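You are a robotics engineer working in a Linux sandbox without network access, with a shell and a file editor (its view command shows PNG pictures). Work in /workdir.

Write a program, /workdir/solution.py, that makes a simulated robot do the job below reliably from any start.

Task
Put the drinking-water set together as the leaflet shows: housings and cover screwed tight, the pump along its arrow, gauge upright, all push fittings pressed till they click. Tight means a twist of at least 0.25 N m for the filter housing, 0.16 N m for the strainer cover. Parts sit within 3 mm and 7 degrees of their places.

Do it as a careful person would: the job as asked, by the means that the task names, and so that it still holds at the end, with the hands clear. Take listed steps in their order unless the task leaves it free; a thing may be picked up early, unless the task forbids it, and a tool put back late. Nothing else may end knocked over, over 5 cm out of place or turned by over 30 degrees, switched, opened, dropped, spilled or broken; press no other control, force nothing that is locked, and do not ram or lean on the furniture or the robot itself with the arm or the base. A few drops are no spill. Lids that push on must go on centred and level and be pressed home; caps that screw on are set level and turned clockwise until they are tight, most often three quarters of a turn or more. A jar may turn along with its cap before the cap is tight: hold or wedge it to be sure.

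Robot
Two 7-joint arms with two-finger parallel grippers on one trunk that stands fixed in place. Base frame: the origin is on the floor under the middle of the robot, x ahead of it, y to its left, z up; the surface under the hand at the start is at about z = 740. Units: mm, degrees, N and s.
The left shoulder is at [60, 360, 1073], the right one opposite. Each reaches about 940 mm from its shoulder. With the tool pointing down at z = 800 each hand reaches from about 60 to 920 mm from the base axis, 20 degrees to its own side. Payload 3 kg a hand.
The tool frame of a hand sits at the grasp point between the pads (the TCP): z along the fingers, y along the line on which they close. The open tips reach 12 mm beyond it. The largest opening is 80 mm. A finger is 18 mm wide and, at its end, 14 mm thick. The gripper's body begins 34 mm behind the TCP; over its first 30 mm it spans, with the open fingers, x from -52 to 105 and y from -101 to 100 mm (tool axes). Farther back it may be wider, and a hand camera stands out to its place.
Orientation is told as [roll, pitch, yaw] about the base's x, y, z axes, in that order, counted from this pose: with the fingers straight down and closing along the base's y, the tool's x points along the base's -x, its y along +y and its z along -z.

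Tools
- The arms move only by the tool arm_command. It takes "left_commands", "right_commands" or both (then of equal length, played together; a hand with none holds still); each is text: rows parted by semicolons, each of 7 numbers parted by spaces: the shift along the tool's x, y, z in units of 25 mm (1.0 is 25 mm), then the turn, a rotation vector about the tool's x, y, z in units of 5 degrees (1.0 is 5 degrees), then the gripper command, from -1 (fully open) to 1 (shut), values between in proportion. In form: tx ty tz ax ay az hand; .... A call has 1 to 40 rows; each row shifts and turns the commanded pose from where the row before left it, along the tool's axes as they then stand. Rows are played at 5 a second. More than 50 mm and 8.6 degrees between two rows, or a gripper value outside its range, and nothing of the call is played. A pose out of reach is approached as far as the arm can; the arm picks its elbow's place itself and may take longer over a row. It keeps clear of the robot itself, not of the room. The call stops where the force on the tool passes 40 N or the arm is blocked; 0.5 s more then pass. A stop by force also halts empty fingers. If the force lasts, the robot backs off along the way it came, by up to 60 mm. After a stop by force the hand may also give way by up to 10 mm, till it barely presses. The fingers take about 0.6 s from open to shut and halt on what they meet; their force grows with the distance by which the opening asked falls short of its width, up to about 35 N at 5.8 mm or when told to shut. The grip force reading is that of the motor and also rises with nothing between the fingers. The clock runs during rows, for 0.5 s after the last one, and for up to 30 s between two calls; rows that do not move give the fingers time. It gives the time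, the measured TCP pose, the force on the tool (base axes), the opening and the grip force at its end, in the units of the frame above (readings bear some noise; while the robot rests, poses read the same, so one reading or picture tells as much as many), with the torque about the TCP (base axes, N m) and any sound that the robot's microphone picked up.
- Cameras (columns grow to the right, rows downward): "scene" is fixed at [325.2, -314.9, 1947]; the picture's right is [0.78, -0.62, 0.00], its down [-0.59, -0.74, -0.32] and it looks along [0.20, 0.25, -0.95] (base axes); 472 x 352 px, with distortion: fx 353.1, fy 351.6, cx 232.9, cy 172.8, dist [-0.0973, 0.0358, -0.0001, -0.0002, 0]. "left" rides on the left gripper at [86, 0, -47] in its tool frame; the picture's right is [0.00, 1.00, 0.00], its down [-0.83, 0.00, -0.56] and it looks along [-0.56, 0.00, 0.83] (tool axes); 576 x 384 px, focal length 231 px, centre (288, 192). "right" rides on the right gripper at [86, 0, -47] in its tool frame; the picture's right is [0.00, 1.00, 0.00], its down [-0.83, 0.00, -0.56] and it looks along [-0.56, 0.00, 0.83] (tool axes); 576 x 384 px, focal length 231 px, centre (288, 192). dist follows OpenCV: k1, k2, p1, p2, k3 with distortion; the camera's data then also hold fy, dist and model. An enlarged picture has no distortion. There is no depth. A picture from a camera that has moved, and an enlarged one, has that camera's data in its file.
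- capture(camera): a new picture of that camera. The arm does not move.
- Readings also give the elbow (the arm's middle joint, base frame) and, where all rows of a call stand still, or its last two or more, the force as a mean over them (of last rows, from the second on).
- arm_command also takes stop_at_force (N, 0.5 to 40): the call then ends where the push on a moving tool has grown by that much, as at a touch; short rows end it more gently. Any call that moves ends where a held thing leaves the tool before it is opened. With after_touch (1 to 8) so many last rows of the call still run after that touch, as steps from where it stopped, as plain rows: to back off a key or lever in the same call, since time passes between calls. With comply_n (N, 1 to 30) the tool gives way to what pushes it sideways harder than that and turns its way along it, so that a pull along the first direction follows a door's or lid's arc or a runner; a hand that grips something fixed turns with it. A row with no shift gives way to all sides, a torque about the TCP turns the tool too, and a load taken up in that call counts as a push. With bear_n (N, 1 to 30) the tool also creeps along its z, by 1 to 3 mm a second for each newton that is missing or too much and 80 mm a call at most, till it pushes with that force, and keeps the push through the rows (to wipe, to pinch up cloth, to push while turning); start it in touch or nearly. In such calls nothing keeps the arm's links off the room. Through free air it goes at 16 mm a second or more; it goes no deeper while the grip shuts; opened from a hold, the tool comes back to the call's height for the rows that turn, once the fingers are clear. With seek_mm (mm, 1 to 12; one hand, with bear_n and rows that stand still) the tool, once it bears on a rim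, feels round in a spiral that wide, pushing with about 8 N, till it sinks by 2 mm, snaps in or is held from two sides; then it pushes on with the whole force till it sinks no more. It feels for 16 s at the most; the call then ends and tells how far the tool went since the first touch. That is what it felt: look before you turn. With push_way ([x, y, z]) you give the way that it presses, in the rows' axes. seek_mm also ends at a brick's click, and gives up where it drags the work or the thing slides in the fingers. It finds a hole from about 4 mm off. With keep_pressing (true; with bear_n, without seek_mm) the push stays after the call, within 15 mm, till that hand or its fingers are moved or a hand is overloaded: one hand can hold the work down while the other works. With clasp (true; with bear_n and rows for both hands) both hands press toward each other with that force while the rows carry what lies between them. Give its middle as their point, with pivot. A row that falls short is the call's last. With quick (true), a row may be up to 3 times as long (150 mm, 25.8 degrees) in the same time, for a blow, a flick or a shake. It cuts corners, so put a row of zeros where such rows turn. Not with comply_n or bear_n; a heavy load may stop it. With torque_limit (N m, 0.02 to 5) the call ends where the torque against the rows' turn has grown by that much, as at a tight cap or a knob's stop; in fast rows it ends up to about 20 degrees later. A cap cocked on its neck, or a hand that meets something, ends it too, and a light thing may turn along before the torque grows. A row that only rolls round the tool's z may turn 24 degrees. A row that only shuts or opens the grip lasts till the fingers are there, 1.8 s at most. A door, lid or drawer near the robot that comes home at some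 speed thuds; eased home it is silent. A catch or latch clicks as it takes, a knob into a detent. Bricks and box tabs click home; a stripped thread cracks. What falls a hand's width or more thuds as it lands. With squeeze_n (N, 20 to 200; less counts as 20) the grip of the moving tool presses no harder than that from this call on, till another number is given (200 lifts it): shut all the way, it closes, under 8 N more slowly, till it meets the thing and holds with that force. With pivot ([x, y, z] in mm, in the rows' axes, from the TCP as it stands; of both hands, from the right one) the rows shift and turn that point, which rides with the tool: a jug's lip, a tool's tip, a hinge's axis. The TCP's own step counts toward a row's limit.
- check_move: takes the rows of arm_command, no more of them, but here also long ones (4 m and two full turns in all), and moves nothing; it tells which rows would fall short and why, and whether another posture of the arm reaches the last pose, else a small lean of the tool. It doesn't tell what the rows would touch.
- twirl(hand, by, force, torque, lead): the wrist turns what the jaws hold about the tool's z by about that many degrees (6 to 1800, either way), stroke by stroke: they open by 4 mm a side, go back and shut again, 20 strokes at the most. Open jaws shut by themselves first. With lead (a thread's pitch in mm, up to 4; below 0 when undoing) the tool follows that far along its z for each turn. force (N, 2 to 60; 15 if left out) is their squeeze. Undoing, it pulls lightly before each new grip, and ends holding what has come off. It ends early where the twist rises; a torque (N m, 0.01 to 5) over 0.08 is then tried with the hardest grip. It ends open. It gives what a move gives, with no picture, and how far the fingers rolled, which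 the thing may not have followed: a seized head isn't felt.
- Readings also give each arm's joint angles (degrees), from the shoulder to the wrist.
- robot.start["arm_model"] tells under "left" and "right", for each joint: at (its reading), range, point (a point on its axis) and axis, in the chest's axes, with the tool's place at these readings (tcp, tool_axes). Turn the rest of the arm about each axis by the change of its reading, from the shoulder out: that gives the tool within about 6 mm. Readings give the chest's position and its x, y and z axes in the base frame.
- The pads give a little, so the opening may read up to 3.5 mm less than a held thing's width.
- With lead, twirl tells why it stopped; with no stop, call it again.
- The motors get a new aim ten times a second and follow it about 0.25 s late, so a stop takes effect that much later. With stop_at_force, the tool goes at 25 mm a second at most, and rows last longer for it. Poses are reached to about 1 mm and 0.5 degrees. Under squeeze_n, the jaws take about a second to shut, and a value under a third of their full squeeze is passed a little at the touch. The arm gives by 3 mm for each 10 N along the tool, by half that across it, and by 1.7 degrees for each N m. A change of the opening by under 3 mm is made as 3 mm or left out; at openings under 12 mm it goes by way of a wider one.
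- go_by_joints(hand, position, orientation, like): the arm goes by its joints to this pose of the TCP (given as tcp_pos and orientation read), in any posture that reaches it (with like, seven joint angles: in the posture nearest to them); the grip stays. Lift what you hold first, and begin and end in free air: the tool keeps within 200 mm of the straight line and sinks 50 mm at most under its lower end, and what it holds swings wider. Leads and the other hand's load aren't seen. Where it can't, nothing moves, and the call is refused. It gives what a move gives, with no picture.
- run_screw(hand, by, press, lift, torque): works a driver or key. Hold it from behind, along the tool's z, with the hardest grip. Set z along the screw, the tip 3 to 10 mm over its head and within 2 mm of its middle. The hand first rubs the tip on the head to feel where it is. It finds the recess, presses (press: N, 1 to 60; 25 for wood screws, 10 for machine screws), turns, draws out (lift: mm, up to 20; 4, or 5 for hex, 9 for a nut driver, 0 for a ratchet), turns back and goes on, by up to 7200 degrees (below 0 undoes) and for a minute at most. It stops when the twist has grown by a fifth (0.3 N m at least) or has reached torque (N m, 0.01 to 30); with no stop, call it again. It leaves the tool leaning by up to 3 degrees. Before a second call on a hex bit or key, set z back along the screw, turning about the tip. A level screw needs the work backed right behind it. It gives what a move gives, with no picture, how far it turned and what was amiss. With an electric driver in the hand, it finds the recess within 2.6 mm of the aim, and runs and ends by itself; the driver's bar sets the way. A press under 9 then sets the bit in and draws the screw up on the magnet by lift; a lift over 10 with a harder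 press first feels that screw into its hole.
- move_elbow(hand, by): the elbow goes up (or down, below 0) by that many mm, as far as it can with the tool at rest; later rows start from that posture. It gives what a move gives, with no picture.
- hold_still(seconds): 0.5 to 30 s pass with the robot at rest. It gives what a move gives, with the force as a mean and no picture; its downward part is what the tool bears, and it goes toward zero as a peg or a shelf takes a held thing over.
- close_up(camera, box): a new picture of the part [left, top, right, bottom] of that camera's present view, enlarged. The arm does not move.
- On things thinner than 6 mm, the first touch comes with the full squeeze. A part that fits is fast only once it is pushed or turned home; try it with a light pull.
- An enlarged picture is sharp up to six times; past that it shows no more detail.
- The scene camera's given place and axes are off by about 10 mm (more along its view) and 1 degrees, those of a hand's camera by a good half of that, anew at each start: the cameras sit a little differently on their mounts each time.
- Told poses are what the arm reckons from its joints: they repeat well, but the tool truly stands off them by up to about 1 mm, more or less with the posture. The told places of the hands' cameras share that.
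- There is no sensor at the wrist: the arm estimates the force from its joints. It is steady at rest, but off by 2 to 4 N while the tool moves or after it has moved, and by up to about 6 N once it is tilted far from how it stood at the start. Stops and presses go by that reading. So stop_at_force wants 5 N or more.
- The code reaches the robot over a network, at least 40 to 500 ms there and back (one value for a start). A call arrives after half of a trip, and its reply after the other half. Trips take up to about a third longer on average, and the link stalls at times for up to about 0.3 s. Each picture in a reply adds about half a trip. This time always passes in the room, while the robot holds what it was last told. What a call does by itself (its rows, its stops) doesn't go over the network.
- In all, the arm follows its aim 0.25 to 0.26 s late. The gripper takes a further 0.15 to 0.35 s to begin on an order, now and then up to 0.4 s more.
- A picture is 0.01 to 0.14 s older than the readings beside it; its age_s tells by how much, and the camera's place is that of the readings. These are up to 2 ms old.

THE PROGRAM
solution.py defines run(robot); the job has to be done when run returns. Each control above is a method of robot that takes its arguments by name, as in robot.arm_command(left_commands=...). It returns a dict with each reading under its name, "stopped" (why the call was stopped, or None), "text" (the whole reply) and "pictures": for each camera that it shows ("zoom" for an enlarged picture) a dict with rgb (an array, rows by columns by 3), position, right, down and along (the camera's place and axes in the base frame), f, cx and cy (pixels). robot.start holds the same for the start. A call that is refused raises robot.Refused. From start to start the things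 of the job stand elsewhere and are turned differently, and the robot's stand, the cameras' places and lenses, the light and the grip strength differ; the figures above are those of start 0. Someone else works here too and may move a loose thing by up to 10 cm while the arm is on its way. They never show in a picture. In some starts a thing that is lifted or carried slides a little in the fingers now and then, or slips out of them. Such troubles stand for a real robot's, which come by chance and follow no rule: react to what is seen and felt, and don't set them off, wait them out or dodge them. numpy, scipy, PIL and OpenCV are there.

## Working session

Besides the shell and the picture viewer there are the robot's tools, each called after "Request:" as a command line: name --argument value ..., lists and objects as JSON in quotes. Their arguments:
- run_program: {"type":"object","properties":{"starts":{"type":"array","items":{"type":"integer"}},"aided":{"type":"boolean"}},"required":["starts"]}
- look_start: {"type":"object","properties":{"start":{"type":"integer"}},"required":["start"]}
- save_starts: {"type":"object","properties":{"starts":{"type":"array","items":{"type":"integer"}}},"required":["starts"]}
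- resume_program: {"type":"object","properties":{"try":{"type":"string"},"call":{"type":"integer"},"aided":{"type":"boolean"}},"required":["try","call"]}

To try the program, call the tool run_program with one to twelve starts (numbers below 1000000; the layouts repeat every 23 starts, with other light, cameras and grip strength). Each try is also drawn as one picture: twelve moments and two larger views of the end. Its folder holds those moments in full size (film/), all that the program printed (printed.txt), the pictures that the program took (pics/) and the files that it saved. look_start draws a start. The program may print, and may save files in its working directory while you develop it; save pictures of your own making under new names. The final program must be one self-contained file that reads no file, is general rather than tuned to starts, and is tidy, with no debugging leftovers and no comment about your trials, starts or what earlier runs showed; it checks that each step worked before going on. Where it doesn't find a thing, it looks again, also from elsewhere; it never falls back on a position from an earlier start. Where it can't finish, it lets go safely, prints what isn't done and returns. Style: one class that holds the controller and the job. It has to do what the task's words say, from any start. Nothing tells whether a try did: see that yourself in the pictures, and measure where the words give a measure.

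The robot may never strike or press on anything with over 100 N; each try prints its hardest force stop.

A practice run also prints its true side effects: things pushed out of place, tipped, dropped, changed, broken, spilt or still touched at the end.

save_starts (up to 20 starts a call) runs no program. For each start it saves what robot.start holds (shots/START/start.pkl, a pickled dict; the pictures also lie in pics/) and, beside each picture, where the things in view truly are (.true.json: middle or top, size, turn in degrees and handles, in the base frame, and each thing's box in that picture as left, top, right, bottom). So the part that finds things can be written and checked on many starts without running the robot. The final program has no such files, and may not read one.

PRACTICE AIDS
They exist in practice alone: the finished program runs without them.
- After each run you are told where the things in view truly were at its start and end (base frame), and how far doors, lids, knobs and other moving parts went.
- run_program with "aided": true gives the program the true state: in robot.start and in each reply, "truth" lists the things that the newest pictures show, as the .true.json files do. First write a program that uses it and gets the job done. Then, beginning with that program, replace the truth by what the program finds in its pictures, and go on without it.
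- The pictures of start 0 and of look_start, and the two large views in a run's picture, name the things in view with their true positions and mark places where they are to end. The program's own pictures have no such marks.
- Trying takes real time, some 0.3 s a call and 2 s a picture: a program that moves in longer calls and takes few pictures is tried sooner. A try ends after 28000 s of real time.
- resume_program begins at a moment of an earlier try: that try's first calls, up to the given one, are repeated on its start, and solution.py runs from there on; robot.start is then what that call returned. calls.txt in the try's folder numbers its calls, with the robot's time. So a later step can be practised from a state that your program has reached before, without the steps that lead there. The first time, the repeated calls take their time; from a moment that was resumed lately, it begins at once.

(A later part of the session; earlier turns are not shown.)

```bash
cd /workdir; sed -n 420,660p src/70_job.py
```

```text
                self.replan_held(leg, True)
        raise RuntimeError(f"the {thing.sort.name} can't be put down")

    def lower(self, tool, hover, feel=False):
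        """Sets the held thing straight down and gives how far it fell short; with feel, it feels round for the way in."""
        self.settle(shifted(tool, hover * Z))
        if hover > 40 and not self.line(shifted(tool, 14 * Z), 4, stop_at_force=8):
            self.settle(shifted(tool, 14 * Z))
        for attempt in range(2):
            if attempt and feel:
                self.play(np.zeros((2, 6)), bear_n=8, seek_mm=4, push_way=(-self.tool()[2, :3]).tolist())
            self.line(shifted(self.tool(), (tool[2, 3] - 3 - self.tool()[2, 3]) * Z), 2, stop_at_force=7)
            if self.tool()[2, 3] < tool[2, 3] + 3:
                break
        return self.tool()[2, 3] - tool[2, 3]

    def slip_on(self, tool, hover, feel):
        """Lowers a ring to just over its head, lets it grow nearly round there and guides it on; gives how far it fell short."""
        short = self.lower(shifted(tool, 11 * Z), hover - 11, feel)
        if short < 3:
            self.jaws(RING_EASED)
            self.line(shifted(tool, -3 * Z), 2, stop_at_force=7)
        return short

    def let_go(self, opening):
        """Opens the jaws and leaves. Beside a cup they sink a little first, which strips it off a pad that it clings to."""
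        thing, tool, self.held = self.held.thing, self.tool(), None
        self.jaws(opening)
        if thing.sort.shape.clear:
            room = headroom(height_maps(self.others())[:1], hand_points(tool[None], opening)).item()
            self.line(shifted(tool, -np.clip(room - 2, 2, 8) * Z), 3, stop_at_force=9)
        self.line(backed_off(tool), 12)
        self.line(shifted(self.tool(), 25 * Z))

    def tuck(self, thing, step):
        """Strokes a ring that hangs on its head down, one fingertip on its high side; tells whether it lies on the plate."""
        seat, yaws = thing.frame, np.arange(0, 360, 15)
        tools, tried = self.goal_of(step, step.seat) @ pose(17.5 * Z, about(2, yaws) @ DOWN), np.zeros(len(yaws))
        for attempt in range(12):
            view = self.zoom(seat[:3, 3], 50, thing)
            flat, hanging = fit_part([view], RING, seat, (1.5, 1.5, 1.5, 1, 1, 0.1)), fit_hanging(view, seat)
            if flat.score > max(0.38, hanging.score) and is_near(seat, flat.frame, 3, 4):
                return True
            if hanging.score < 0.38 and attempt > 2:
                break
            high = unit(-hanging.frame[:3, 2] * (1, 1, 0))
            number = self.go_to_best(tools, 47.0, self.others(thing), tried + 6 * np.abs(tools[:, :3, 0] @ high), above=35)
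            tried[number] += 2
            tool = pose(seat[:3, 3] + 17.5 * Z - high, tools[number, :3, :3])
            self.settle(shifted(tool, 22 * Z))
            if self.line(shifted(tool, -2 * Z), 2, stop_at_force=9) and self.tool()[2, 3] > tool[2, 3] + 4:
                drag = [*(high @ tool[:3, :3] * 0.7 / 25), 0, 0, 0]
                self.play(np.outer([0, 0, 1, 1, 1, 1, 0, 0, 0, -1, -1, -1, -1], drag), bear_n=16)
            self.jaws(54.0)
            self.line(shifted(tool, 50 * Z), 10)
        return False

    def screw(self, thing, step):
        """Turns a housing or the cover down till it is tight, coming anew if the hand is thrown off; tells whether it is."""
        hold, yaws, turned = thing.sort.holds[0], np.arange(0, 360, 10), 0.0
        tools, opening = self.goal_of(step) @ pose(axes=about(2, yaws)) @ hold.frame, hold.width + 18.0
        lowest = shifted(tools, (step.seat - step.release) * Z)
        free = headroom(height_maps(self.others(thing), filled=thing)[:1], hand_points(lowest, opening))[0] > 0
        arcs = np.array([np.abs(wrap(yaws[~free] - yaw)).min(initial=110) - 10 for yaw in yaws])
        seventh = np.array([posture(hand, lowest).joints[:, 6] for hand in SIDES])
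        arcs = np.minimum(arcs, np.minimum(seventh - LIMITS[0, 6], LIMITS[1, 6] - seventh) - 35)
        extras = np.where(arcs >= 20, -arcs / 15, np.inf)
        for _ in range(5):
            number = self.go_to_best(lowest, opening, self.others(thing), extras, above=55)
            extras[:, number] += 1
            arc = arcs[list(SIDES).index(self.hand), number]
            plate = self.sight_seat(self.zoom(carry(self.plates[self.hand], (*step.at, 20)), 110, thing), step, thing)
            top = plate @ inverse(self.plates["right"]) @ tools[number] @ pose(axes=turn(-arc * Z))
            turned, tight = self.wind(thing, step, top, 2 * arc, turned)
            self.ease_out(55)
            if tight and turned > 0.8 * step.turns:
                return True
        return False

    def wind(self, thing, step, top, stroke, turned):
        """Comes down round a cup and turns it stroke by stroke, following its thread; gives its whole turn and whether it is tight."""
        def start():
            return shifted(top, -THREAD_PITCH * min(turned, step.turns) / 360 * Z)

        opening = self.openings[self.hand]
        self.line(shifted(start(), 40 * Z))
        self.line(start(), 5, stop_at_force=9)
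        while turned < 2 * step.turns and is_near(start(), self.tool(), 4, 3):
            self.settle(start())
            stopped = self.call("twirl", hand=self.hand, by=float(stroke), force=15, torque=step.torque, lead=THREAD_PITCH)
            rolled, self.openings[self.hand] = self.now.get("fingers rolled", 0), float(self.read("grip_width"))
            turned += rolled
            caught = norm((self.tool() - top)[:2, 3]) > 3.5 and not self.rock_loose(thing, top, opening - 6)
            if self.openings[self.hand] < opening - 5 and not caught:
                self.jaws(opening)
            if caught or "torque asked" in str(stopped) or rolled < 3:
                return turned, "torque asked" in str(stopped)
            self.play(np.tile([0, 0, 0, 0, 0, -rolled / 50], (10, 1)))
            self.line(start())
        return turned, False

    def rock_loose(self, thing, top, opening):
        """Rocks the hand, toward where it has more room, till a pad that clings to a cup comes off; tells whether it did."""
        self.jaws(opening)
        tilted = self.tool() @ pose(axes=about(1, np.array([-12, 12])))
        side = (-1, 1)[headroom(height_maps(self.others(thing))[:1], hand_points(tilted, opening)).argmax()]
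        for angle in (9, 14, 20):
            if self.play(np.outer([side] * angle + [-side] * angle, [0, 0, 0, 0, 0.2, 0])):
                break
            if norm((self.tool() - top)[:2, 3]) < 2.5:
                return True
        return False

    def press(self, thing, step):
        """Presses a fitting home with the shut fingertips; tells whether it clicked."""
        leans = [np.eye(3)] + [turn(tilt * axis) for tilt in (6, 12, 20) for axis in (X, -X, Y, -Y)]
        axes = np.array([turn(yaw * Z) @ DOWN @ lean for yaw in range(0, 360, 15) for lean in leans])
        tilts = angle_between(axes[:, :, 2], -Z)
        for point in thing.sort.presses * 2:
            if self.clicks:
                break
            top = carry(self.goal_of(step, step.seat), point)
            tools = pose(top - 12.3 * axes[:, :, 2], axes)
            clear = headroom(height_maps([thing])[:1], hand_points(shifted(tools, 9 * Z), 0))[0] > 0
            tool = tools[self.go_to_best(tools, 0.0, self.others(thing), np.where(clear, tilts / 6, np.inf), above=20)]
            plate = self.sight_seat(self.zoom(top - 25 * Z, 70, thing), step, thing)
            tool = plate @ inverse(self.plates["right"]) @ tool
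            self.settle(shifted(tool, 15 * Z))
            self.line(shifted(tool, -4 * Z), 2, stop_at_force=6)
            for force in (16, 24, 30):
                if not self.clicks:
                    self.play(np.zeros((8, 6)), bear_n=force, push_way=(-self.tool()[2, :3]).tolist())
            self.line(shifted(self.tool(), 25 * Z), 10)
        return self.clicks > 0

    # ------------------------------------------------------------ the job

    def carry_out(self, move):
        """Makes a move and tells whether the thing is now at its place; one that fell over that place and isn't found is taken to be."""
        try:
            return move.act(move)
        except RuntimeError as mishap:
            print(mishap)
        self.play(np.zeros((3, 6)))
        if self.held and self.check_hold(25):
            move.thing.doubts[move.mode] += 4
            self.set_down()
            return False
        self.held = None
        self.seek(move.thing)
        if move.last and move.thing.lost and norm((move.thing.frame - move.target)[:2, 3]) < 20:
            move.thing.frame = move.target
            return True
        return False

    def set_down(self):
        """Puts the held thing on the table as it is."""
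        thing, axes = self.held.thing, (self.tool() @ inverse(self.held.grip))[:3, :3]
        spots = lay_poses(height_maps(self.others(thing)), thing.sort)
        tools = np.array([resting(thing.sort.shape, axes, spot[:3, 3], TABLE) for spot in spots]) @ self.held.grip
        tool = tools[self.go_to_best(tools, self.openings[self.hand], self.others(thing), self.own_hand(), above=20)]
        self.lower(tool, 20)
        thing.frame = self.tool() @ inverse(self.held.grip)
        self.let_go(min(80.0, float(self.read("grip_width")) + (38 if thing.sort is RING else 20)))

    def clear_the_back(self):
        """Brings forward the parts that the growing set would shut in."""
        fixed = [thing for thing in self.others() if not thing.loose]
        for thing in sorted((thing for thing in self.others() if thing.loose), key=lambda thing: -thing.sort.shape.reach):
            step = last_step(thing.sort)
            for _ in range(7):
                if thing.lost or pick_cost(fixed + self.built_before(step), thing) < min(pick_cost(fixed, thing), 20) + 1.5:
                    break
                move = self.next_move([thing], step, lay=True)
                if move is None:
                    break
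                self.carry_out(move)

    def fasten(self, thing, step):
        """Makes a part fast that was let go at its place; tells whether it is, or gives None if it has to be taken again."""
        seat = thing.frame = shifted(thing.frame, (step.landing - step.release) * Z)
        seen = step.finish in (None, "press") and self.measure(thing, (1.5, 1.5, 1.5, 1, 1, 2))
        if seen and not is_near(seat, thing.frame, 4, 5):
            return None
        if getattr(self, step.finish)(thing, step) if step.finish else seen:
            return True
        self.seek(thing)
        return False if thing.lost else None

    def mount(self, step):
        """Does one step of the leaflet; tells whether it is sure to be done."""
        for _ in range(14):
            things = [thing for thing in self.things if thing.sort is step.sort and thing.loose]
            if all(thing.lost for thing in things):
                self.seek(things[0])
            move = self.next_move([thing for thing in things if not thing.lost], step)
            if move is None:
                break
            self.clicks = 0
            done = self.fasten(move.thing, step) if self.carry_out(move) else None
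            if done is not None:
                move.thing.frame, move.thing.loose, move.thing.lost = self.goal_of(step, step.seat), False, False
                return done
        raise RuntimeError(f"the {step.sort.name} can't be brought to its place")

    def run(self):
        undone = list(STEPS)
        try:
            self.survey()
            self.clear_the_back()
            for step in STEPS:
                if self.mount(step):
                    undone = [other for other in undone if other is not step]
                    print(f"{step.sort.name}: in place")
        except (RuntimeError, self.robot.Refused) as trouble:
            print(f"stopped: {trouble}")
        self.withdraw()
        print("not done: " + ", ".join(step.sort.name for step in undone) if undone else "the set is together")

    def withdraw(self):
        """Sets down what the hand still holds and takes the hand away."""
        try:
            self.ease_out(25)
            if self.held:
                self.set_down()
            self.go(PARKS[self.hand])
        except (RuntimeError, self.robot.Refused) as trouble:
            print(f"the hand stays where it is: {trouble}")


def run(robot):
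    Assembler(robot).run()
```

```bash
cd /workdir; cat src/00_head.py src/20_models.py src/30_fit.py
```

```text
"""Puts the drinking-water set together as its leaflet shows.

Parts are found and measured by fitting their shapes to the hand cameras' pictures. A small planner
picks grasps, and regrasps on the table, that the arms reach without touching anything else.
Units are mm, degrees and N; poses are 4 x 4 matrices in the base frame.
"""
from itertools import islice
from types import SimpleNamespace as Record

import cv2
import numpy as np
from scipy.optimize import least_squares
from scipy.spatial.transform import Rotation

# ---------------------------------------------------------------- the set

TABLE = 740.0
PLATE_TOP = TABLE + 23
BACK, FRONT = 42.0, -45.0
HEADS = [(BACK, 88.0), (BACK, 0.0), (BACK, -88.0)]
STRAINER, GAUGE_SOCKET, INLET, OUTLET = (FRONT, 137.0), (FRONT, -140.0), (BACK, 152.0), (BACK, -152.0)
RISERS = [(FRONT, 83.0), (FRONT, -83.0)]
THREAD_PITCH, RING_SQUASHED, RING_EASED = 3.0, 35.5, 50.0


def arrow(x, half, neck, barb, shaft, height):
    """A red arrow that points along -y."""
    side = [(x + barb, -neck), (x + shaft, -neck), (x + shaft, half)]
    return patch("red", [(x, -half)] + side + [(2 * x - u, v) for u, v in side[::-1]], height)


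def plate_shape():
    """The base plate: origin in the middle of its top, x away from the robot."""
    solids = [block("white", (-84.5, 84.5), (-179.3, 179.3), (-23, 0))]
    marks = []
    for at in HEADS:
        solids += [rod("white", 21, 0, 21, at), rod("white", 5, 21, 36, at, rims=()),
                   rod("white", 5, 36, 39, at, taper=3, rims=(1,))]
    solids += [rod("white", 13.9, 0, 12.6, STRAINER), rod("white", 8, 12.6, 24, STRAINER, rims=()),
               rod("white", 8, 24, 27, STRAINER, taper=6.2, rims=(1,))]
    for at, height in ((INLET, 20), (OUTLET, 20), (GAUGE_SOCKET, 20), (RISERS[0], 50), (RISERS[1], 50)):
        solids.append(rod("grey", 8.8, 0, height, at))
        marks.append(spot("black", 4.8, (*at, height)))
    for side in (-1, 1):
        solids += [block("grey", sorted((FRONT + side * 23, FRONT + side * 26)), (-47, 47), (0, 8)),
                   block("grey", (FRONT - 23, FRONT + 23), sorted((side * 44, side * 47)), (0, 8))]
    return shape(solids, marks, 3.0)


def tube_shape(colour, radius, bore, height, side=None, hole="black"):
    solids = [rod(side or colour, radius, 0, height)]
    marks = [spot(colour, radius, (0, 0, height)), spot(colour, radius, (0, 0, 0), -1)] if side else []
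    return shape(solids, marks + [spot(hole, bore, (0, 0, height)), spot(hole, bore, (0, 0, 0), -1)])


def cup_shape(radius, bore, height):
    return shape([rod("clear", radius, 0, height - 2.3), rod("clear", radius, height - 2.3, height, taper=radius - 3.6, rims=(1,)),
                  rod("clear", bore, 0, height - 4.9)], clear=True)


def stem(at=(0, 0)):
    return [rod("white", 3.3, 0, 2.2, at, taper=4.6), rod("white", 4.6, 2.2, 14, at, rims=(1,))]


def pump_shape():
    solids = [block("black", (-22, 22), (-43, 43), (0, 4)), block("black", (-17.5, 17.5), (10, 42), (4, 30)),
              rod("grey", 13, -40, 10, (0, 19.5), axis=1), block("black", (-11, 11), (-40, 40), (29, 36))]
    solids += [rod("grey", 9, 36, 50, (0, y)) for y in (-28, 28)]
    marks = [spot("black", 4.9, (0, y, 50)) for y in (-28, 28)]
    marks += [patch("white", [(-9.3, -17.3), (9.3, -17.3), (9.3, 17.3), (-9.3, 17.3)], 36), arrow(0, 15.4, 1.8, 8.1, 2.5, 36)]
    return shape(solids, marks)


def link_shape():
    solids = [rod("blue", 5, -13.4, 13.4, (0, 30), axis=1, rims=())]
    for side in (-1, 1):
        at = (0, side * 27.5)
        solids += stem(at) + [rod("white", 8, 14, 36.7, at), rod("white", 8, 36.7, 39, at, taper=5.5, rims=(1,)),
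                              rod("white", 7.5, *sorted((side * 13.4, side * 27.5)), (0, 30), axis=1, rims=(int(side < 0),))]
    return shape(solids, spacing=1.5)


def tail_shape(colour):
    barbs = [rod(colour, 5.5, z, z + 5, taper=4.4) for z in (32, 37, 42)]
    return shape(stem() + [rod(colour, 9, 14, 28), rod(colour, 4.4, 28, 32, rims=(0,))] + barbs, spacing=1.0)


def gauge_shape():
    solids = stem() + [rod("grey", 7, 14, 22.5), rod("black", 19, 22.5, 37.5), rod("black", 19, 37.5, 39, taper=17.1, rims=())]
    label = patch("blue", [(-15.2, -4.8), (-10.2, -4.8), (-10.2, 4.8), (-15.2, 4.8)], 39)
    needle = patch("black", [(0.4, 0.4), (-0.4, -0.4), (-11.2, 10.6), (-10.6, 11.2)], 39)
    return shape(solids, [spot("white", 17.1, (0, 0, 39)), spot("black", 2, (0, 0, 39)), label, needle], 1.2)


PLATE = plate_shape()
UPRIGHT, LYING, OVERTURNED = np.eye(3), turn(90 * Y), turn(180 * Y)


def grasps(width, opening, ways, offset=0.0, turns=(0,), roll=0, cost=0.0, ease=10, at=(0, 0, 0)):
    """Tool poses in a part's frame. ways: leans from the part's axis, each with the TCP's height on that axis.

    From leans of 35 degrees on, the TCP stands off the axis, so that the fingertips clear the table when the part lies.
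    """
    return [Record(frame=pose(at, turn(spin * Z)) @ pose((-offset * (lean > 35), 0, height), turn(-lean * Y) @ DOWN @ turn((flip + roll) * Z)),
                   width=width, opening=opening, release=min(width + ease, opening), cost=cost)
            for lean, height in ways for spin in turns for flip in (0, 180)]


def kind(name, model, rests, spins=1, level=TABLE, solids=None, holds=(), lays=1, squeeze=200, presses=(), twin=None):
    """A sort of thing.

    rests: the ways it can lie, the usual one first; lays: how many of them it may be put down in;
    spins: how often it repeats about its z; level: what it is expected on; holds: its grasps;
    presses: the points by which it is pressed home; twin: an axis about which it looks much the same after half a turn.
    Its record also tells, as plain, the share of its edges that has to show for it to count as seen.
    """
    twin = None if twin is None else pose(model.middle, turn(180 * twin)) @ pose(-model.middle)
    return Record(name=name, shape=model, rests=rests, spins=spins, level=level, solids=solids or model.solids,
                  holds=holds, lays=lays, squeeze=squeeze, presses=presses, twin=twin, plain=0.22 if model.clear else 0.3)


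ROUND = 24
BASE = kind("base plate", PLATE, [UPRIGHT])
LEAFLET = kind("leaflet", shape([block("paper", (0, 1), (-211, 211), (0, 302))], spacing=6), [turn(30 * Y)],
               solids=[block("paper", (-2, 150), (-216, 216), (-2, 306))])
BOARD = kind("board", shape([block("wood", (-48.5, 48.5), (-101.5, 101.5), (0, 17))], spacing=4), [UPRIGHT], 2)
RACK = kind("rack", shape([block("wood", (-123, 123), ys, (0, 8)) for ys in ((-15, -9), (9, 15))], spacing=4), [UPRIGHT], 2)
RING = kind("seal ring", tube_shape("red", 29, 22.8, 5, hole="grey"), [UPRIGHT], ROUND, TABLE + 8,
            holds=grasps(42, 72, [(0, 6.2)], ease=30) + grasps(42, 72, [(15, 8), (30, 9), (44, 9)], cost=1.5, ease=30)
            + grasps(42, 72, [(0, 13.6), (15, 15.5)], cost=7, ease=30))
CARTRIDGES = [kind(colour + " cartridge", tube_shape(colour, 17, 5.56, 70, side), [UPRIGHT, LYING], ROUND, lays=2, squeeze=20,
                   holds=grasps(34, 54, [(0, 55), (15, 55), (30, 55), (45, 54), (58, 52), (90, 35)])
                   + grasps(34, 43, [(0, 60), (20, 62), (45, 60), (90, 35), (125, 16)], 4, cost=2))
              for colour, side in (("white", "pale"), ("black", None), ("orange", None))]
HOUSING = kind("filter housing", cup_shape(27.5, 23, 105), [LYING, UPRIGHT, OVERTURNED], ROUND, lays=2, twin=X,
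               holds=grasps(55, 78, [(0, 88), (20, 88), (42, 86), (55, 84), (90, 52)])
               + grasps(55, 66, [(42, 86), (65, 80), (90, 52), (90, 25), (90, 80), (115, 25), (138, 19)], 6, cost=2))
MESH = kind("strainer mesh", tube_shape("black", 11.4, 8.8, 34), [UPRIGHT, LYING], ROUND, lays=2, squeeze=20,
            holds=grasps(23, 44, [(0, 27), (15, 28), (30, 29), (45, 26), (90, 17)], 5.5)
            + grasps(23, 31, [(0, 36), (20, 37), (45, 31), (90, 17), (130, 10)], 5.5, cost=2))
COVER = kind("strainer cover", cup_shape(20, 15, 56), [LYING, UPRIGHT, OVERTURNED], ROUND, lays=2, twin=X,
             holds=grasps(40, 62, [(0, 46), (20, 44), (42, 42), (55, 40), (90, 28)])
             + grasps(40, 50, [(42, 42), (65, 36), (90, 28), (115, 20), (138, 14)], 6, cost=2) + grasps(56, 70, [(90, 28)], 13, roll=90, cost=3))
PUMP = kind("pump", pump_shape(), [UPRIGHT, turn(99 * Y), turn(-99 * Y)], presses=[(0, 0, 36)], twin=Z,
            holds=grasps(74, 80, [(0, 49.5)]) + grasps(74, 80, [(15, 51), (30, 52), (48, 52)], 7, (0, 180), cost=0.5)
            + grasps(22, 48, [(0, 42), (15, 43), (30, 44)], turns=(90, -90), cost=2)
            + grasps(18, 40, [(48, 52)], 6, range(0, 181, 30), cost=5, at=(0, -28, 0))
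            + grasps(18, 40, [(48, 52)], 6, range(180, 361, 30), cost=5, at=(0, 28, 0)))
LINK = kind("link pipe", link_shape(), [LYING, UPRIGHT, OVERTURNED], 2, presses=[(0, 0, 35), (0, 27.5, 39), (0, -27.5, 39)],
            holds=grasps(71, 80, [(0, 30), (40, 28), (48, 28), (56, 28), (72, 27), (108, 24), (130, 23)], 9) + grasps(71, 80, [(90, 26)], 6)
            + grasps(12, 28, [(90, 30)], 6, roll=90, cost=2) + grasps(12, 28, [(90, 30)], 10, turns=(-35, -18, 18, 35), roll=90, cost=3))
TAILS = [kind(colour + " hose tail", tail_shape(colour), [LYING, UPRIGHT, OVERTURNED], ROUND, presses=[(0, 0, 47)],
              holds=grasps(18, 40, [(0, 30), (40, 25), (48, 25), (56, 25), (72, 23), (108, 20), (130, 19)], 8) + grasps(18, 40, [(90, 21)], 5)
              + grasps(18, 26, [(45, 25), (90, 21), (130, 19)], 8, cost=2) + grasps(47, 60, [(90, 23.5)], 9, roll=90, cost=3))
         for colour in ("blue", "green")]
GAUGE = kind("gauge", gauge_shape(), [UPRIGHT, OVERTURNED, LYING, turn(55 * Y)], presses=[(0, 0, 39)],
             holds=grasps(38, 58, [(0, 33)], turns=range(0, 180, 15)) + grasps(38, 58, [(18, 34), (34, 35), (50, 35)], turns=range(0, 360, 20), cost=0.3)
             + grasps(38, 58, [(90, 30), (140, 28)], cost=2))


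def fitting(sort, at, seat, entry, finish=None, torque=0.0, release=None):
    """A step of the leaflet. Heights of the part's foot over the plate: at home, at first contact, where it is let go and where it lands."""
    release = seat if release is None else release
    return Record(sort=sort, at=at, seat=seat, entry=entry, finish=finish, torque=torque, release=release,
                  landing={"screw": release, "press": release - 1}.get(finish, seat), turns=360 * (release - seat) / THREAD_PITCH)


STEPS = ([fitting(RING, HEADS[i], 0, 39, "tuck", release=16) for i in (2, 0, 1)]
         + [fitting(sort, at, 21, 39) for sort, at in zip(CARTRIDGES, HEADS)]
         + [fitting(HOUSING, at, 6, 91, "screw", 0.5, release=15) for at in HEADS]
         + [fitting(MESH, STRAINER, 15, 27), fitting(COVER, STRAINER, 1, 49, "screw", 0.35, release=10), fitting(PUMP, (FRONT, 0), 1, 8, "press", release=2)]
         + [fitting(LINK, (FRONT, y), 37, 52, "press", release=41) for y in (55.5, -55.5)]
         + [fitting(sort, at, 6, 20, "press", release=10) for sort, at in zip(TAILS + [GAUGE], (INLET, OUTLET, GAUGE_SOCKET))])
STEPS = [Record(**vars(step), number=number) for number, step in enumerate(STEPS)]


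def last_step(sort):
    return [step for step in STEPS if step.sort is sort][-1]


def finger_solids(opening, margin=0.0):
    """The two fingers in the tool's frame."""
    return [block("hand", (-width - margin, width + margin), sorted((side * (opening / 2 + inner - margin), side * (opening / 2 + outer + margin))),
                  (back - margin, front + margin))
            for side in (-1, 1) for width, inner, outer, back, front in ((9, 0, 14, -8, 12), (10, 2, 21, -22, -8), (11, 7, 27, -36, -22))]


# ---------------------------------------------------------------- fitting shapes to edges

TONES = np.array([[0.30, 0.59, 0.11], [0.9, -0.75, -0.15], [-0.3, -0.6, 0.9]], np.float32)


def make_view(picture, mount):
    """A picture with its camera's pose, corrected by the mount's error."""
    axes = np.array([picture["right"], picture["down"], picture["along"]]).T
    told = pose(picture["position"], Rotation.from_matrix(axes).as_matrix())
    rgb = np.asarray(picture["rgb"], np.float32)
    return Record(told=told, camera=told @ mount, f=picture["f"], centre=np.array([picture["cx"], picture["cy"]]) - 0.5,
                  rgb=rgb, tones=cv2.GaussianBlur(rgb @ TONES.T, (0, 0), 0.7), blockers=[])


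def pixels(view, points, camera=None):
    camera = view.camera if camera is None else camera
    local = (points - camera[:3, 3]) @ camera[:3, :3]
    return view.centre + view.f * local[..., :2] / np.maximum(local[..., 2:], 1)


def on_level(view, spots, height):
    """Where the rays through pixels meet a level."""
    spots = (np.asarray(spots, float) - view.centre) / view.f
    rays = np.concatenate([spots, np.ones_like(spots[..., :1])], -1) @ view.camera[:3, :3].T
    eye = view.camera[:3, 3]
    return eye + rays * (height - eye[2]) / np.minimum(rays[..., 2:], -1e-3)


def in_picture(view, spots, border=3):
    return np.all((spots > border) & (spots < np.array(view.rgb.shape[1::-1]) - 1 - border), -1)


def blocked(view, points):
    """Which points lie behind one of the view's blockers (solids and their pose)."""
    result = np.zeros(len(points), bool)
    for solids, frame in view.blockers:
        back = inverse(frame)
        result |= hidden(solids, carry(back, points), carry(back, view.camera[:3, 3]))
    return result


def seen_edges(view, model, frame):
    """The visible edge points of a shape at a pose, with their pixels and normals in the picture."""
    eye = carry(inverse(frame), view.camera[:3, 3])
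    points, tangents = outline(model, eye)
    spots = pixels(view, carry(frame, points))
    along = pixels(view, carry(frame, points + 0.1 * tangents)) - spots
    scale = view.f / norm(points - eye)
    keep = in_picture(view, spots) & (norm(along) > 0.03 * scale)
    if not model.clear:
        keep[keep] = ~hidden(model.solids, points[keep], eye)
    keep[keep] = ~blocked(view, carry(frame, points[keep]))
    return Record(points=points[keep], spots=spots[keep], normals=unit(along[keep])[:, ::-1] * (1, -1),
                  scale=view.f / norm(model.middle - eye), keep=keep)


def find_steps(view, edges, span, contrast):
    """For each edge point the offsets (mm) and weights of the clearest colour steps along its normal."""
    stride = max(0.5, span * edges.scale / 40)
    offsets = np.arange(-span * edges.scale - 3 * stride - 2, span * edges.scale + 3 * stride + 2, stride)
    line = edges.spots[:, None] + offsets[:, None] * edges.normals[:, None]
    profile = 0
    for side in (-2, -1, 0, 1, 2):
        grid = (line + side * max(0.7, stride) * edges.normals[:, None, ::-1] * (1, -1)).astype(np.float32)
        profile = profile + cv2.remap(view.tones, grid, None, cv2.INTER_LINEAR, borderMode=cv2.BORDER_REPLICATE) / 5
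    gap = max(1, int(round(1 / stride)))
    slope = norm(profile[:, 2 * gap:] - profile[:, :-2 * gap])
    before, here, after = slope[:, :-2], slope[:, 1:-1], slope[:, 2:]
    peaks = np.where((here > before) & (here >= after), here, 0)
    fine = 0.5 * (before - after) / np.minimum(before - 2 * here + after, -1e-6)
    places = (offsets[gap + 1:-gap - 1] + stride * np.clip(fine, -1, 1)) / edges.scale
    best = np.argsort(-peaks, 1)[:, :5]
    strength = np.take_along_axis(peaks, best, 1) / np.clip(profile[..., :1].mean(1) / 100, 0.45, 1)
    return np.take_along_axis(places, best, 1), strength ** 2 / (strength ** 2 + contrast ** 2)


def agreement(places, weights, offsets, width):
    return weights * np.exp(-0.5 * ((places - offsets[..., None]) / width) ** 2)


def fit_edges(views, model, arrange, spread, spans=(6, 3, 1.5), contrast=12.0, guesses=300, start=None):
    """Finds the parameters at which a shape's edges lie on colour steps in all views.

    arrange(parameters, view) gives the shape's pose and the camera's; the parameters are expected
    within their spread of zero. Returns them, their uncertainty and the share of edges that agree.
    """
    spread = np.asarray(spread, float)
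    values, random = np.zeros(len(spread)) if start is None else start, np.random.default_rng(0)
    result = Record(values=values, doubt=np.diag(spread ** 2), score=0.0, count=0)
    for stage, span in enumerate(spans):
        rates, places, weights, floor = [], [], [], []
        for view in views:
            frame, camera = arrange(values, view)
            edges = seen_edges(Record(**{**vars(view), "camera": camera}), model, frame)
            if len(edges.points) < 4:
                continue
            columns = []
            for step in np.diag(spread):
                frame, camera = arrange(values + 1e-3 * step, view)
                moved = pixels(view, carry(frame, edges.points), camera) - edges.spots
                columns.append((moved * edges.normals).sum(1) / edges.scale * 1e3)
            found = find_steps(view, edges, span, contrast)
            rates.append(np.array(columns).T)
            places.append(found[0])
            weights.append(found[1])
            floor.append(np.full(len(edges.points), 0.5 / edges.scale))
        if not rates:
            return result
        rates, places, weights, floor = (np.concatenate(x) for x in (rates, places, weights, floor))
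        so_far, change = values / spread, np.zeros(len(spread))
        if stage == 0 and guesses:
            trials = random.normal(size=(guesses, len(spread))) * random.uniform(0, 1.3, (guesses, 1))
            some = slice(None, None, max(1, len(rates) // 400))
            marks = agreement(places[some], weights[some], trials @ rates[some].T, span / 5).max(2).mean(1)
            change = trials[np.argmax(marks - 0.004 * (trials ** 2).sum(1))]
        for width in np.geomspace(span / 4, span / 8, 8):
            width = np.hypot(width, floor)
            likely = agreement(places, weights, rates @ change, width[:, None])
            share = likely / (likely.sum(1, keepdims=True) + 0.25)
            trust = 0.15 / width ** 2
            matrix = rates.T @ (rates * (trust * share.sum(1))[:, None]) + np.eye(len(spread))
            change = np.linalg.solve(matrix, rates.T @ (trust * (share * places).sum(1)) - so_far)
        values = values + change * spread
        score = agreement(places, weights, rates @ change, np.hypot(0.3, floor)[:, None]).max(1).mean()
        result = Record(values=values, doubt=np.linalg.inv(matrix) * np.outer(spread, spread), score=score, count=len(rates))
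    return result


def fit_pose(views, model, frame, spread, axes=None, pivot=None, **options):
    """Fits a shape's pose near a guess; spread is for shifts and turns along the axes, about the pivot."""
    spread = np.maximum(np.asarray(spread, float), 1e-3)
    about = pose(carry(frame, model.middle) if pivot is None else pivot, np.eye(3) if axes is None else axes)
    local = inverse(about) @ frame
    result = fit_edges(views, model, lambda values, view: (about @ nudge(values) @ local, view.camera), spread, **options)
    result.frame = about @ nudge(result.values) @ local
    return result
```

```bash
cd /workdir; cat src/40_find.py
```

```text
# ---------------------------------------------------------------- finding things

def plan_view(view, height, low, high, step):
    """The picture as laid on a level, rows along x and columns along y; where it is valid; the points."""
    xs, ys = (np.arange(a, b, step) for a, b in zip(low, high))
    points = np.stack([*np.meshgrid(xs, ys, indexing="ij"), np.full((len(xs), len(ys)), height)], -1)
    spots = pixels(view, points).astype(np.float32)
    valid = in_picture(view, spots) & (cv2.remap(covered(view), spots, None, cv2.INTER_NEAREST) == 0)
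    return cv2.remap(view.rgb, spots, None, cv2.INTER_LINEAR), valid, points


def fill(image, spots, value):
    spots = np.clip(spots, -4000, 4000)
    cv2.fillConvexPoly(image, cv2.convexHull(np.round(spots * 8).astype(np.int32)), value, shift=3)


def covered(view):
    """The pixels that the view's blockers cover."""
    mask = np.zeros(view.rgb.shape[:2], np.uint8)
    for solids, frame in view.blockers:
        for solid in solids:
            fill(mask, pixels(view, carry(frame, solid.corners)), 1)
    return mask


def find_plate(view):
    """A first guess of the plate's pose, from its pale outline and the dark frame of its tray."""
    step = 3.0
    plan, valid, points = plan_view(view, PLATE_TOP, (380, -600), (960, 500), step)
    pale = np.where(valid, np.log(plan.min(2) + 20), np.nan)
    grid = np.stack([*np.meshgrid(*[np.arange(-75, 76) * step] * 2, indexing="ij"), np.zeros((151, 151))], -1)
    rises = {(axis, sign): cv2.dilate(np.clip(np.nan_to_num(np.roll(pale, sign, axis) - np.roll(pale, -sign, axis)), 0, 0.15), np.ones((4, 4)))
             for axis in (0, 1) for sign in (-1, 1)}
    best, frame = 0.0, None
    for yaw in range(-16, 17, 2):
        score = 0
        for centre, half in (((0, 0), PLATE.solids[0].half[:2]), ((FRONT, 0), (23, 44))):
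            local = (grid @ turn(yaw * Z))[..., :2] - centre
            for (axis, sign), rise in rises.items():
                line = (np.abs(sign * local[..., axis] - half[axis]) < step / 2) & (np.abs(local[..., 1 - axis]) < half[1 - axis])
                score = score + cv2.filter2D(rise, -1, np.float32(line) / line.sum(), borderType=cv2.BORDER_CONSTANT)
        if score.max() > best:
            best, frame = score.max(), pose(points.reshape(-1, 3)[score.argmax()], turn(yaw * Z))
    return frame


MOUNT_SPREAD = np.array([7, 7, 7, 0.6, 0.6, 0.6])


def calibrate(views, plate):
    """The plate's pose and the error of a camera's mount, from views of the plate from several sides."""
    fits = [fit_pose([view], PLATE, plate, (10, 10, 6, 0.7, 0.7, 1.2), spans=(20, 10, 5, 3), guesses=1500) for view in views]
    good = [(view, fit) for view, fit in zip(views, fits) if fit.score > 0.42]
    if len(good) < 3:
        return None

    def arrange(values, view):
        return plate @ nudge(values[:6]), view.told @ nudge(values[6:])

    def misses(values):
        gaps = [carry(inverse(arrange(values, view)[1]) @ arrange(values, view)[0], PLATE.hull[:8])
                - carry(inverse(view.camera) @ fit.frame, PLATE.hull[:8]) for view, fit in good]
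        return np.r_[np.ravel(gaps) / 2, values / spread]

    spread = np.r_[20, 20, 0.5, 0.1, 0.1, 3, MOUNT_SPREAD]
    rough = least_squares(misses, np.zeros(12)).x
    fit = fit_edges([view for view, _ in good], PLATE, arrange, spread, spans=(4, 3, 2), start=rough, guesses=0)
    return Record(plate=plate @ nudge(fit.values[:6]), mount=nudge(fit.values[6:]), score=fit.score, values=fit.values, doubt=fit.doubt)


def resting(model, axes, middle, level):
    """The pose of a shape with these axes that rests on a level, its middle over a point."""
    place = np.append(middle[:2] - (axes @ model.middle)[:2], level - (model.hull @ axes[2]).min())
    return pose(place, axes)


def ramp(values, low, high):
    return np.clip((values - low) / (high - low), 0, 1)


COLOURS = ["grey", "red", "orange", "wood", "blue", "green", "white", "black", "clear", "paper"]


def paint(view, bench):
    """Gives a view, for each pixel, how much it is of each colour (-1 to 1), judged against the bare table."""
    logs = np.log(cv2.GaussianBlur(view.rgb, (0, 0), 0.8) + 8)
    tones = np.stack([logs.mean(2), logs[..., 0] - logs[..., 1], logs[..., 2] - logs[..., 1]], -1)
    small = cv2.resize(tones, None, fx=0.125, fy=0.125, interpolation=cv2.INTER_NEAREST)
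    grid = np.stack(np.meshgrid(*(np.arange(n) * 8 for n in small.shape[1::-1])), -1)
    ground = on_level(view, grid, TABLE)[..., :2]
    over = np.all((ground > bench[0]) & (ground < bench[1]), -1)
    view.free = (cv2.resize(np.uint8(over), tones.shape[1::-1], interpolation=cv2.INTER_NEAREST) > 0) & (covered(view) == 0)
    bare, u, v = view.free[::8, ::8], *np.moveaxis(grid / grid[-1, -1] * 2 - 1, -1, 0)
    terms = np.stack([u ** i * v ** j for i in range(5) for j in range(5 - i)], -1)
    table = usual = np.median(small[bare] if bare.sum() > 20 else small.reshape(-1, 3), 0)
    for leeway in (3, 2, 1.5, 1, 1, 1, 1):
        weight = (bare * np.exp(-(((small - table) / (0.2, 0.03, 0.04) / leeway) ** 2).sum(-1)))[..., None]
        weighted = (terms * weight).reshape(-1, terms.shape[-1]).T
        smooth = usual + terms @ np.linalg.solve(weighted @ terms.reshape(weighted.T.shape) + 0.1 * np.eye(len(weighted)),
                                                 weighted @ (small - usual).reshape(-1, 3))
        table = smooth + cv2.GaussianBlur((small - smooth) * weight, (0, 0), 6) / (cv2.GaussianBlur(weight, (0, 0), 6)[..., None] + 0.02)
    light, a, b = np.moveaxis(tones - cv2.resize(table, tones.shape[1::-1]), -1, 0)
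    vivid = np.hypot(a, b)
    red = ramp(a + 1.5 * b, 0.15, 0.4) * ramp(a, 0.3, 0.55)
    teal = cv2.GaussianBlur(np.clip(-a - 0.25 * np.maximum(b, 0), -0.02, 0.08), (0, 0), 1.5)
    streaks = cv2.GaussianBlur(np.abs(light - cv2.GaussianBlur(light, (0, 0), 2)), (0, 0), 2)
    teal += np.clip(streaks - 1.3 * np.percentile(streaks, 30), 0, 0.012) * ramp(teal, -0.002, 0.006)
    shares = [0.5 + 0 * a, red, ramp(a, 0.2, 0.42) * ramp(-b, 0.15, 0.35) * (1 - red), ramp(a, 0.09, 0.17) * ramp(-b, 0.15, 0.25) * (1 - red),
              ramp(b - a, 0.3, 0.55) * ramp(-a, 0.05, 0.2) * ramp(b, 0.1, 0.25), ramp(-a, 0.12, 0.25) * ramp(-b, 0.12, 0.25),
              ramp(light, 0.05, 0.28) * ramp(vivid, 0.2, 0.12), ramp(-light, 0.25, 0.5) * ramp(vivid, 0.55, 0.35),
              ramp(teal, 0.008, 0.03) * ramp(np.abs(light), 0.6, 0.4) * ramp(vivid, 0.35, 0.25),
              ramp(a - b, 0.04, 0.1) * ramp(vivid, 0.35, 0.25)]
    view.colours = np.float32(np.stack(shares) * 2 - 1)


def render(view, model, frame, size, corner=(0, 0), scale=1.0):
    """The number of the colour that a shape shows in each pixel of a part of the picture; 255 beside it."""
    image = np.full(size[::-1], 255, np.uint8)
    eye = carry(inverse(frame), view.camera[:3, 3])
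    for i in np.argsort([-norm(solid.centre - eye) for solid in model.solids]):
        marks = [mark for mark in model.marks if mark.bearer == i and (eye[2] - mark.corners[0, 2]) * mark.facing > 0]
        for face in [model.solids[i]] + marks:
            colour = face.colour.replace("pale", "grey" if abs(frame[2, 2]) > 0.5 else "white")
            fill(image, (pixels(view, carry(frame, face.corners)) - corner) * scale, COLOURS.index(colour))
    return image


def evidence(views, model, frame):
    """How far the colours speak for a shape at a pose: in mm2 of its seen area, and as a share of that area."""
    gains, areas = 0.0, 0.0
    for view in views:
        spots = pixels(view, carry(frame, model.hull))
        scale = view.f / max((carry(frame, model.middle) - view.camera[:3, 3]) @ view.camera[:3, 2], 30)
        border = int(min(2 + 4 * scale, 25))
        low = np.maximum(spots.min(0).astype(int) - border, 0)
        high = np.minimum(spots.max(0).astype(int) + border + 1, view.rgb.shape[1::-1])
        window = slice(low[1], high[1]), slice(low[0], high[0])
        if np.any(high - low < 4) or not view.free[window].any():
            continue
        labels, free = render(view, model, frame, high - low, low), view.free[window]
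        inside = np.uint8(labels < 255)
        counts = np.bincount((labels * inside).ravel(), minlength=len(COLOURS))
        counts[0] = 0
        if not counts.any():
            continue
        colours = view.colours[(slice(None), *window)]
        weights = (np.minimum(np.sqrt(counts.max() / np.maximum(counts, 1)), 3) * (counts > 0))[labels * inside] * free
        around = (cv2.dilate(inside, np.ones((2 * border - 1,) * 2)) > cv2.dilate(inside, np.ones((3, 3)))) & free
        gain = (np.take_along_axis(colours, (labels * inside)[None], 0)[0] * weights).sum()
        gains += (gain - 0.7 * np.maximum(colours[counts > 0].max(0)[around], 0).sum()) / max(scale, 1.0) ** 2
        areas += weights.sum() / max(scale, 1.0) ** 2
    return Record(gain=gains, share=gains / (areas + 0.1 * model.reach ** 2))


def top_points(model, axes):
    """Points on the upper side of a resting shape, counted from its middle's foot, and their colours."""
    frame = resting(model, axes, np.zeros(2), 0)
    above = Record(camera=pose(1e4 * Z, DOWN), f=1e4, centre=np.array([150.0, 150.0]))
    labels = render(above, model, frame, (300, 300))
    inner = (cv2.erode(labels, np.ones((3, 3))) == cv2.dilate(labels, np.ones((3, 3)))) & (labels > 0) & (labels < 255)
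    spots = np.random.default_rng(0).permutation(np.argwhere(inner))[:40]
    columns = on_level(above, spots[:, ::-1], 0)[:, None] + np.arange(120, 0, -1)[:, None] * Z
    first = np.argmax(distance_to(model.solids, carry(inverse(frame), columns)) < 0.5, 1)
    return columns[np.arange(len(spots)), first], labels[tuple(spots.T)]


def search(views, sort, rests, level, area, count=5):
    """Poses within the arms' range at which the views' colours speak for a thing of that sort."""
    step, model = 3.0, sort.shape
    grid = np.stack(np.meshgrid(*(np.arange(a, b, step) for a, b in zip(*area)), indexing="ij"), -1)
    rim_width = int(model.reach / step) + 2
    layers = {}

    def layer(colour, height):
        if (colour, height) not in layers:
            total, seen = 0, 0
            for view in views:
                spots = np.float32(pixels(view, np.dstack([grid, np.full(grid.shape[:2], level + height)])))
                free = cv2.remap(np.float32(view.free), spots, None, cv2.INTER_NEAREST)
                total, seen = total + free * cv2.remap(view.colours[colour], spots, None, cv2.INTER_LINEAR), seen + free
            layers[colour, height] = np.pad(total / np.maximum(seen, 1), rim_width)
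        return layers[colour, height]

    found = []
    for rest in rests:
        points, labels = top_points(model, rest)
        heights = np.round(points[:, 2] / 5) * 5
        repeats = sort.spins if abs(rest[2, 2]) > 0.99 else 1
        yaws = np.arange(0, 360 / repeats, np.clip(500 / model.reach, 3, 15))
        scores, guesses = [], []
        for yaw in yaws:
            shifts = np.round(points @ turn(-yaw * Z) / step).astype(int) + rim_width
            scores.append(sum(layer(label, height)[i:i + grid.shape[0], j:j + grid.shape[1]]
                              for (i, j, _), label, height in zip(shifts, labels, heights)) / len(points))
        best, which = np.max(scores, 0) * (shoulder_distance(grid) < 960), np.argmax(scores, 0)
        for _ in range(3 * count):
            cell = np.unravel_index(best.argmax(), best.shape)
            if best[cell] < 0.05:
                break
            for back in (0, 180)[:1 + (repeats == 1)]:
                guesses.append(resting(model, turn((yaws[which[cell]] + back) * Z) @ rest, grid[cell], level))
            best[norm(grid - grid[cell]) < 0.6 * model.reach] = -1
        guesses = sorted((frame for frame in guesses if gap(views[0], model, frame) > -9), key=lambda frame: -evidence(views, model, frame).share)
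        hits = (climb(views, model, frame) for frame in guesses)
        found += islice((hit for hit in hits if gap(views[0], model, hit.frame) > -6), count)
    return [hit for hit in found if hit.share > 0.1]


def gap(view, model, frame):
    """How far a shape at a pose keeps from the view's blockers."""
    return min(distance_to(solids, carry(inverse(place) @ frame, model.hull)).min() for solids, place in view.blockers)


def climb(views, model, frame):
    """Shifts and turns a resting pose for as long as its colours fit better."""
    best = evidence(views, model, frame)
    for size in (5.0, 2.0):
        for stride in np.diag([size, size, 0, 0, 0, 60 * size / model.reach])[[0, 1, 5] * 2]:
            for way in (stride, -stride):
                for _ in range(8):
                    about = pose(carry(frame, model.middle))
                    moved = about @ nudge(way) @ inverse(about) @ frame
                    mark = evidence(views, model, moved)
                    if mark.gain <= best.gain + 1:
                        break
                    frame, best = moved, mark
    return Record(frame=frame, **vars(best))


ROUGH = (3, 3, 0.6, 0.2, 0.2, 5)


def on_table(sort, frame):
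    """A measured pose, raised if it lies under the table's top."""
    return shifted(frame, max(0, TABLE - carry(frame, sort.shape.hull)[:, 2].min()) * Z)


def fit_part(views, sort, frame, spread, spans=(5, 2.5, 1.5), **options):
    return fit_pose(views, sort.shape, frame, spread, spans=spans, contrast=5 if sort.shape.clear else 12, **options)


def best_of(fits):
    return max(fits, key=lambda fit: fit.score)


def fit_twins(views, sort, frame, spread, **options):
    """The best fit near a pose and, for a thing that is easily taken for its reverse, the best one near the reversed pose."""
    def fit_near(guess):
        return fit_part(views, sort, guess, spread, **options)

    if sort.twin is None:
        return [fit_near(frame)]
    slides = (0, -4, 4) if sort.shape.clear and abs(frame[2, 2]) < 0.5 else (0,)
    fits = [best_of(fit_near(twin @ pose(slide * Z)) for slide in slides) for twin in (frame, frame @ sort.twin)]
    return [best_of([own, fit_near(other.frame @ sort.twin)]) for own, other in (fits, fits[::-1])]


def fit_hanging(view, seat):
    """The best fit of a ring that has caught on its head with one side."""
    frames = [pose(seat[:3, 3] + 10.5 * Z, turn(21 * axis)) for axis in circle(1, (0, 0, 0), count=12)]
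    return best_of(fit_part([view], RING, frame, (1.5, 1.5, 1.5, 4, 4, 0.1), guesses=100) for frame in frames)


def face_label(view, frame):
    """A gauge's pose, turned to where the blue label shows on its dial."""
    ring = np.array([circle(radius, (0, 0, 39), count=120) for radius in (11.5, 12.7, 14)])
    red, _, blue = cv2.remap(view.rgb, np.float32(pixels(view, carry(frame, ring))), None, cv2.INTER_LINEAR).mean(0).T
    blueness = np.maximum(blue - red - np.median(blue - red) - 10, 0) ** 2
    return frame @ pose(axes=turn(heading(-blueness @ ring[1]) * Z)) if blueness.sum() > 1000 else frame


def match(views, sort, rests, level, area):
    """The pose that colours and edges speak for most, and whether it is beyond doubt; None if nothing fits."""
    hits = search(views, sort, rests, level, area)
    for hit in hits:
        fit = fit_part(views, sort, hit.frame, ROUGH, (6, 3), guesses=100)
        hit.frame, hit.score = fit.frame, fit.score
        hit.sure = hit.score > 0.2 and hit.share > 0.45 if sort.shape.clear else hit.score > 0.31 and hit.share + hit.score > 0.66
    best = max(hits, key=lambda hit: hit.share + 1.5 * hit.score, default=None)
    if best:
        fits = fit_twins(views, sort, best.frame, ROUGH, guesses=100)[:1 + sort.shape.clear]
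        best.frame = on_table(sort, best_of(fits).frame)
    return best


def find_leaflet(views, plate):
    """The leaflet's pose; it leans somewhere behind the plate."""
    guesses = [plate @ pose((x, y, TABLE - PLATE_TOP), LEAFLET.rests[0]) for x in range(120, 360, 40) for y in range(-240, 241, 60)]
    best = max(guesses, key=lambda frame: evidence(views, LEAFLET.shape, frame).gain)
    return fit_part(views, LEAFLET, climb(views, LEAFLET.shape, best).frame, (6, 6, 0.1, 0.1, 0.1, 2), (12, 6, 3))


def set_aside(views, solids, frame):
    """Keeps the pixels of a known thing out of later searches."""
    for view in views:
        mask = np.zeros(view.free.shape, np.uint8)
        for solid in solids:
            fill(mask, pixels(view, carry(frame, solid.corners)), 1)
        view.free &= cv2.dilate(mask, np.ones((3, 3))) == 0
```

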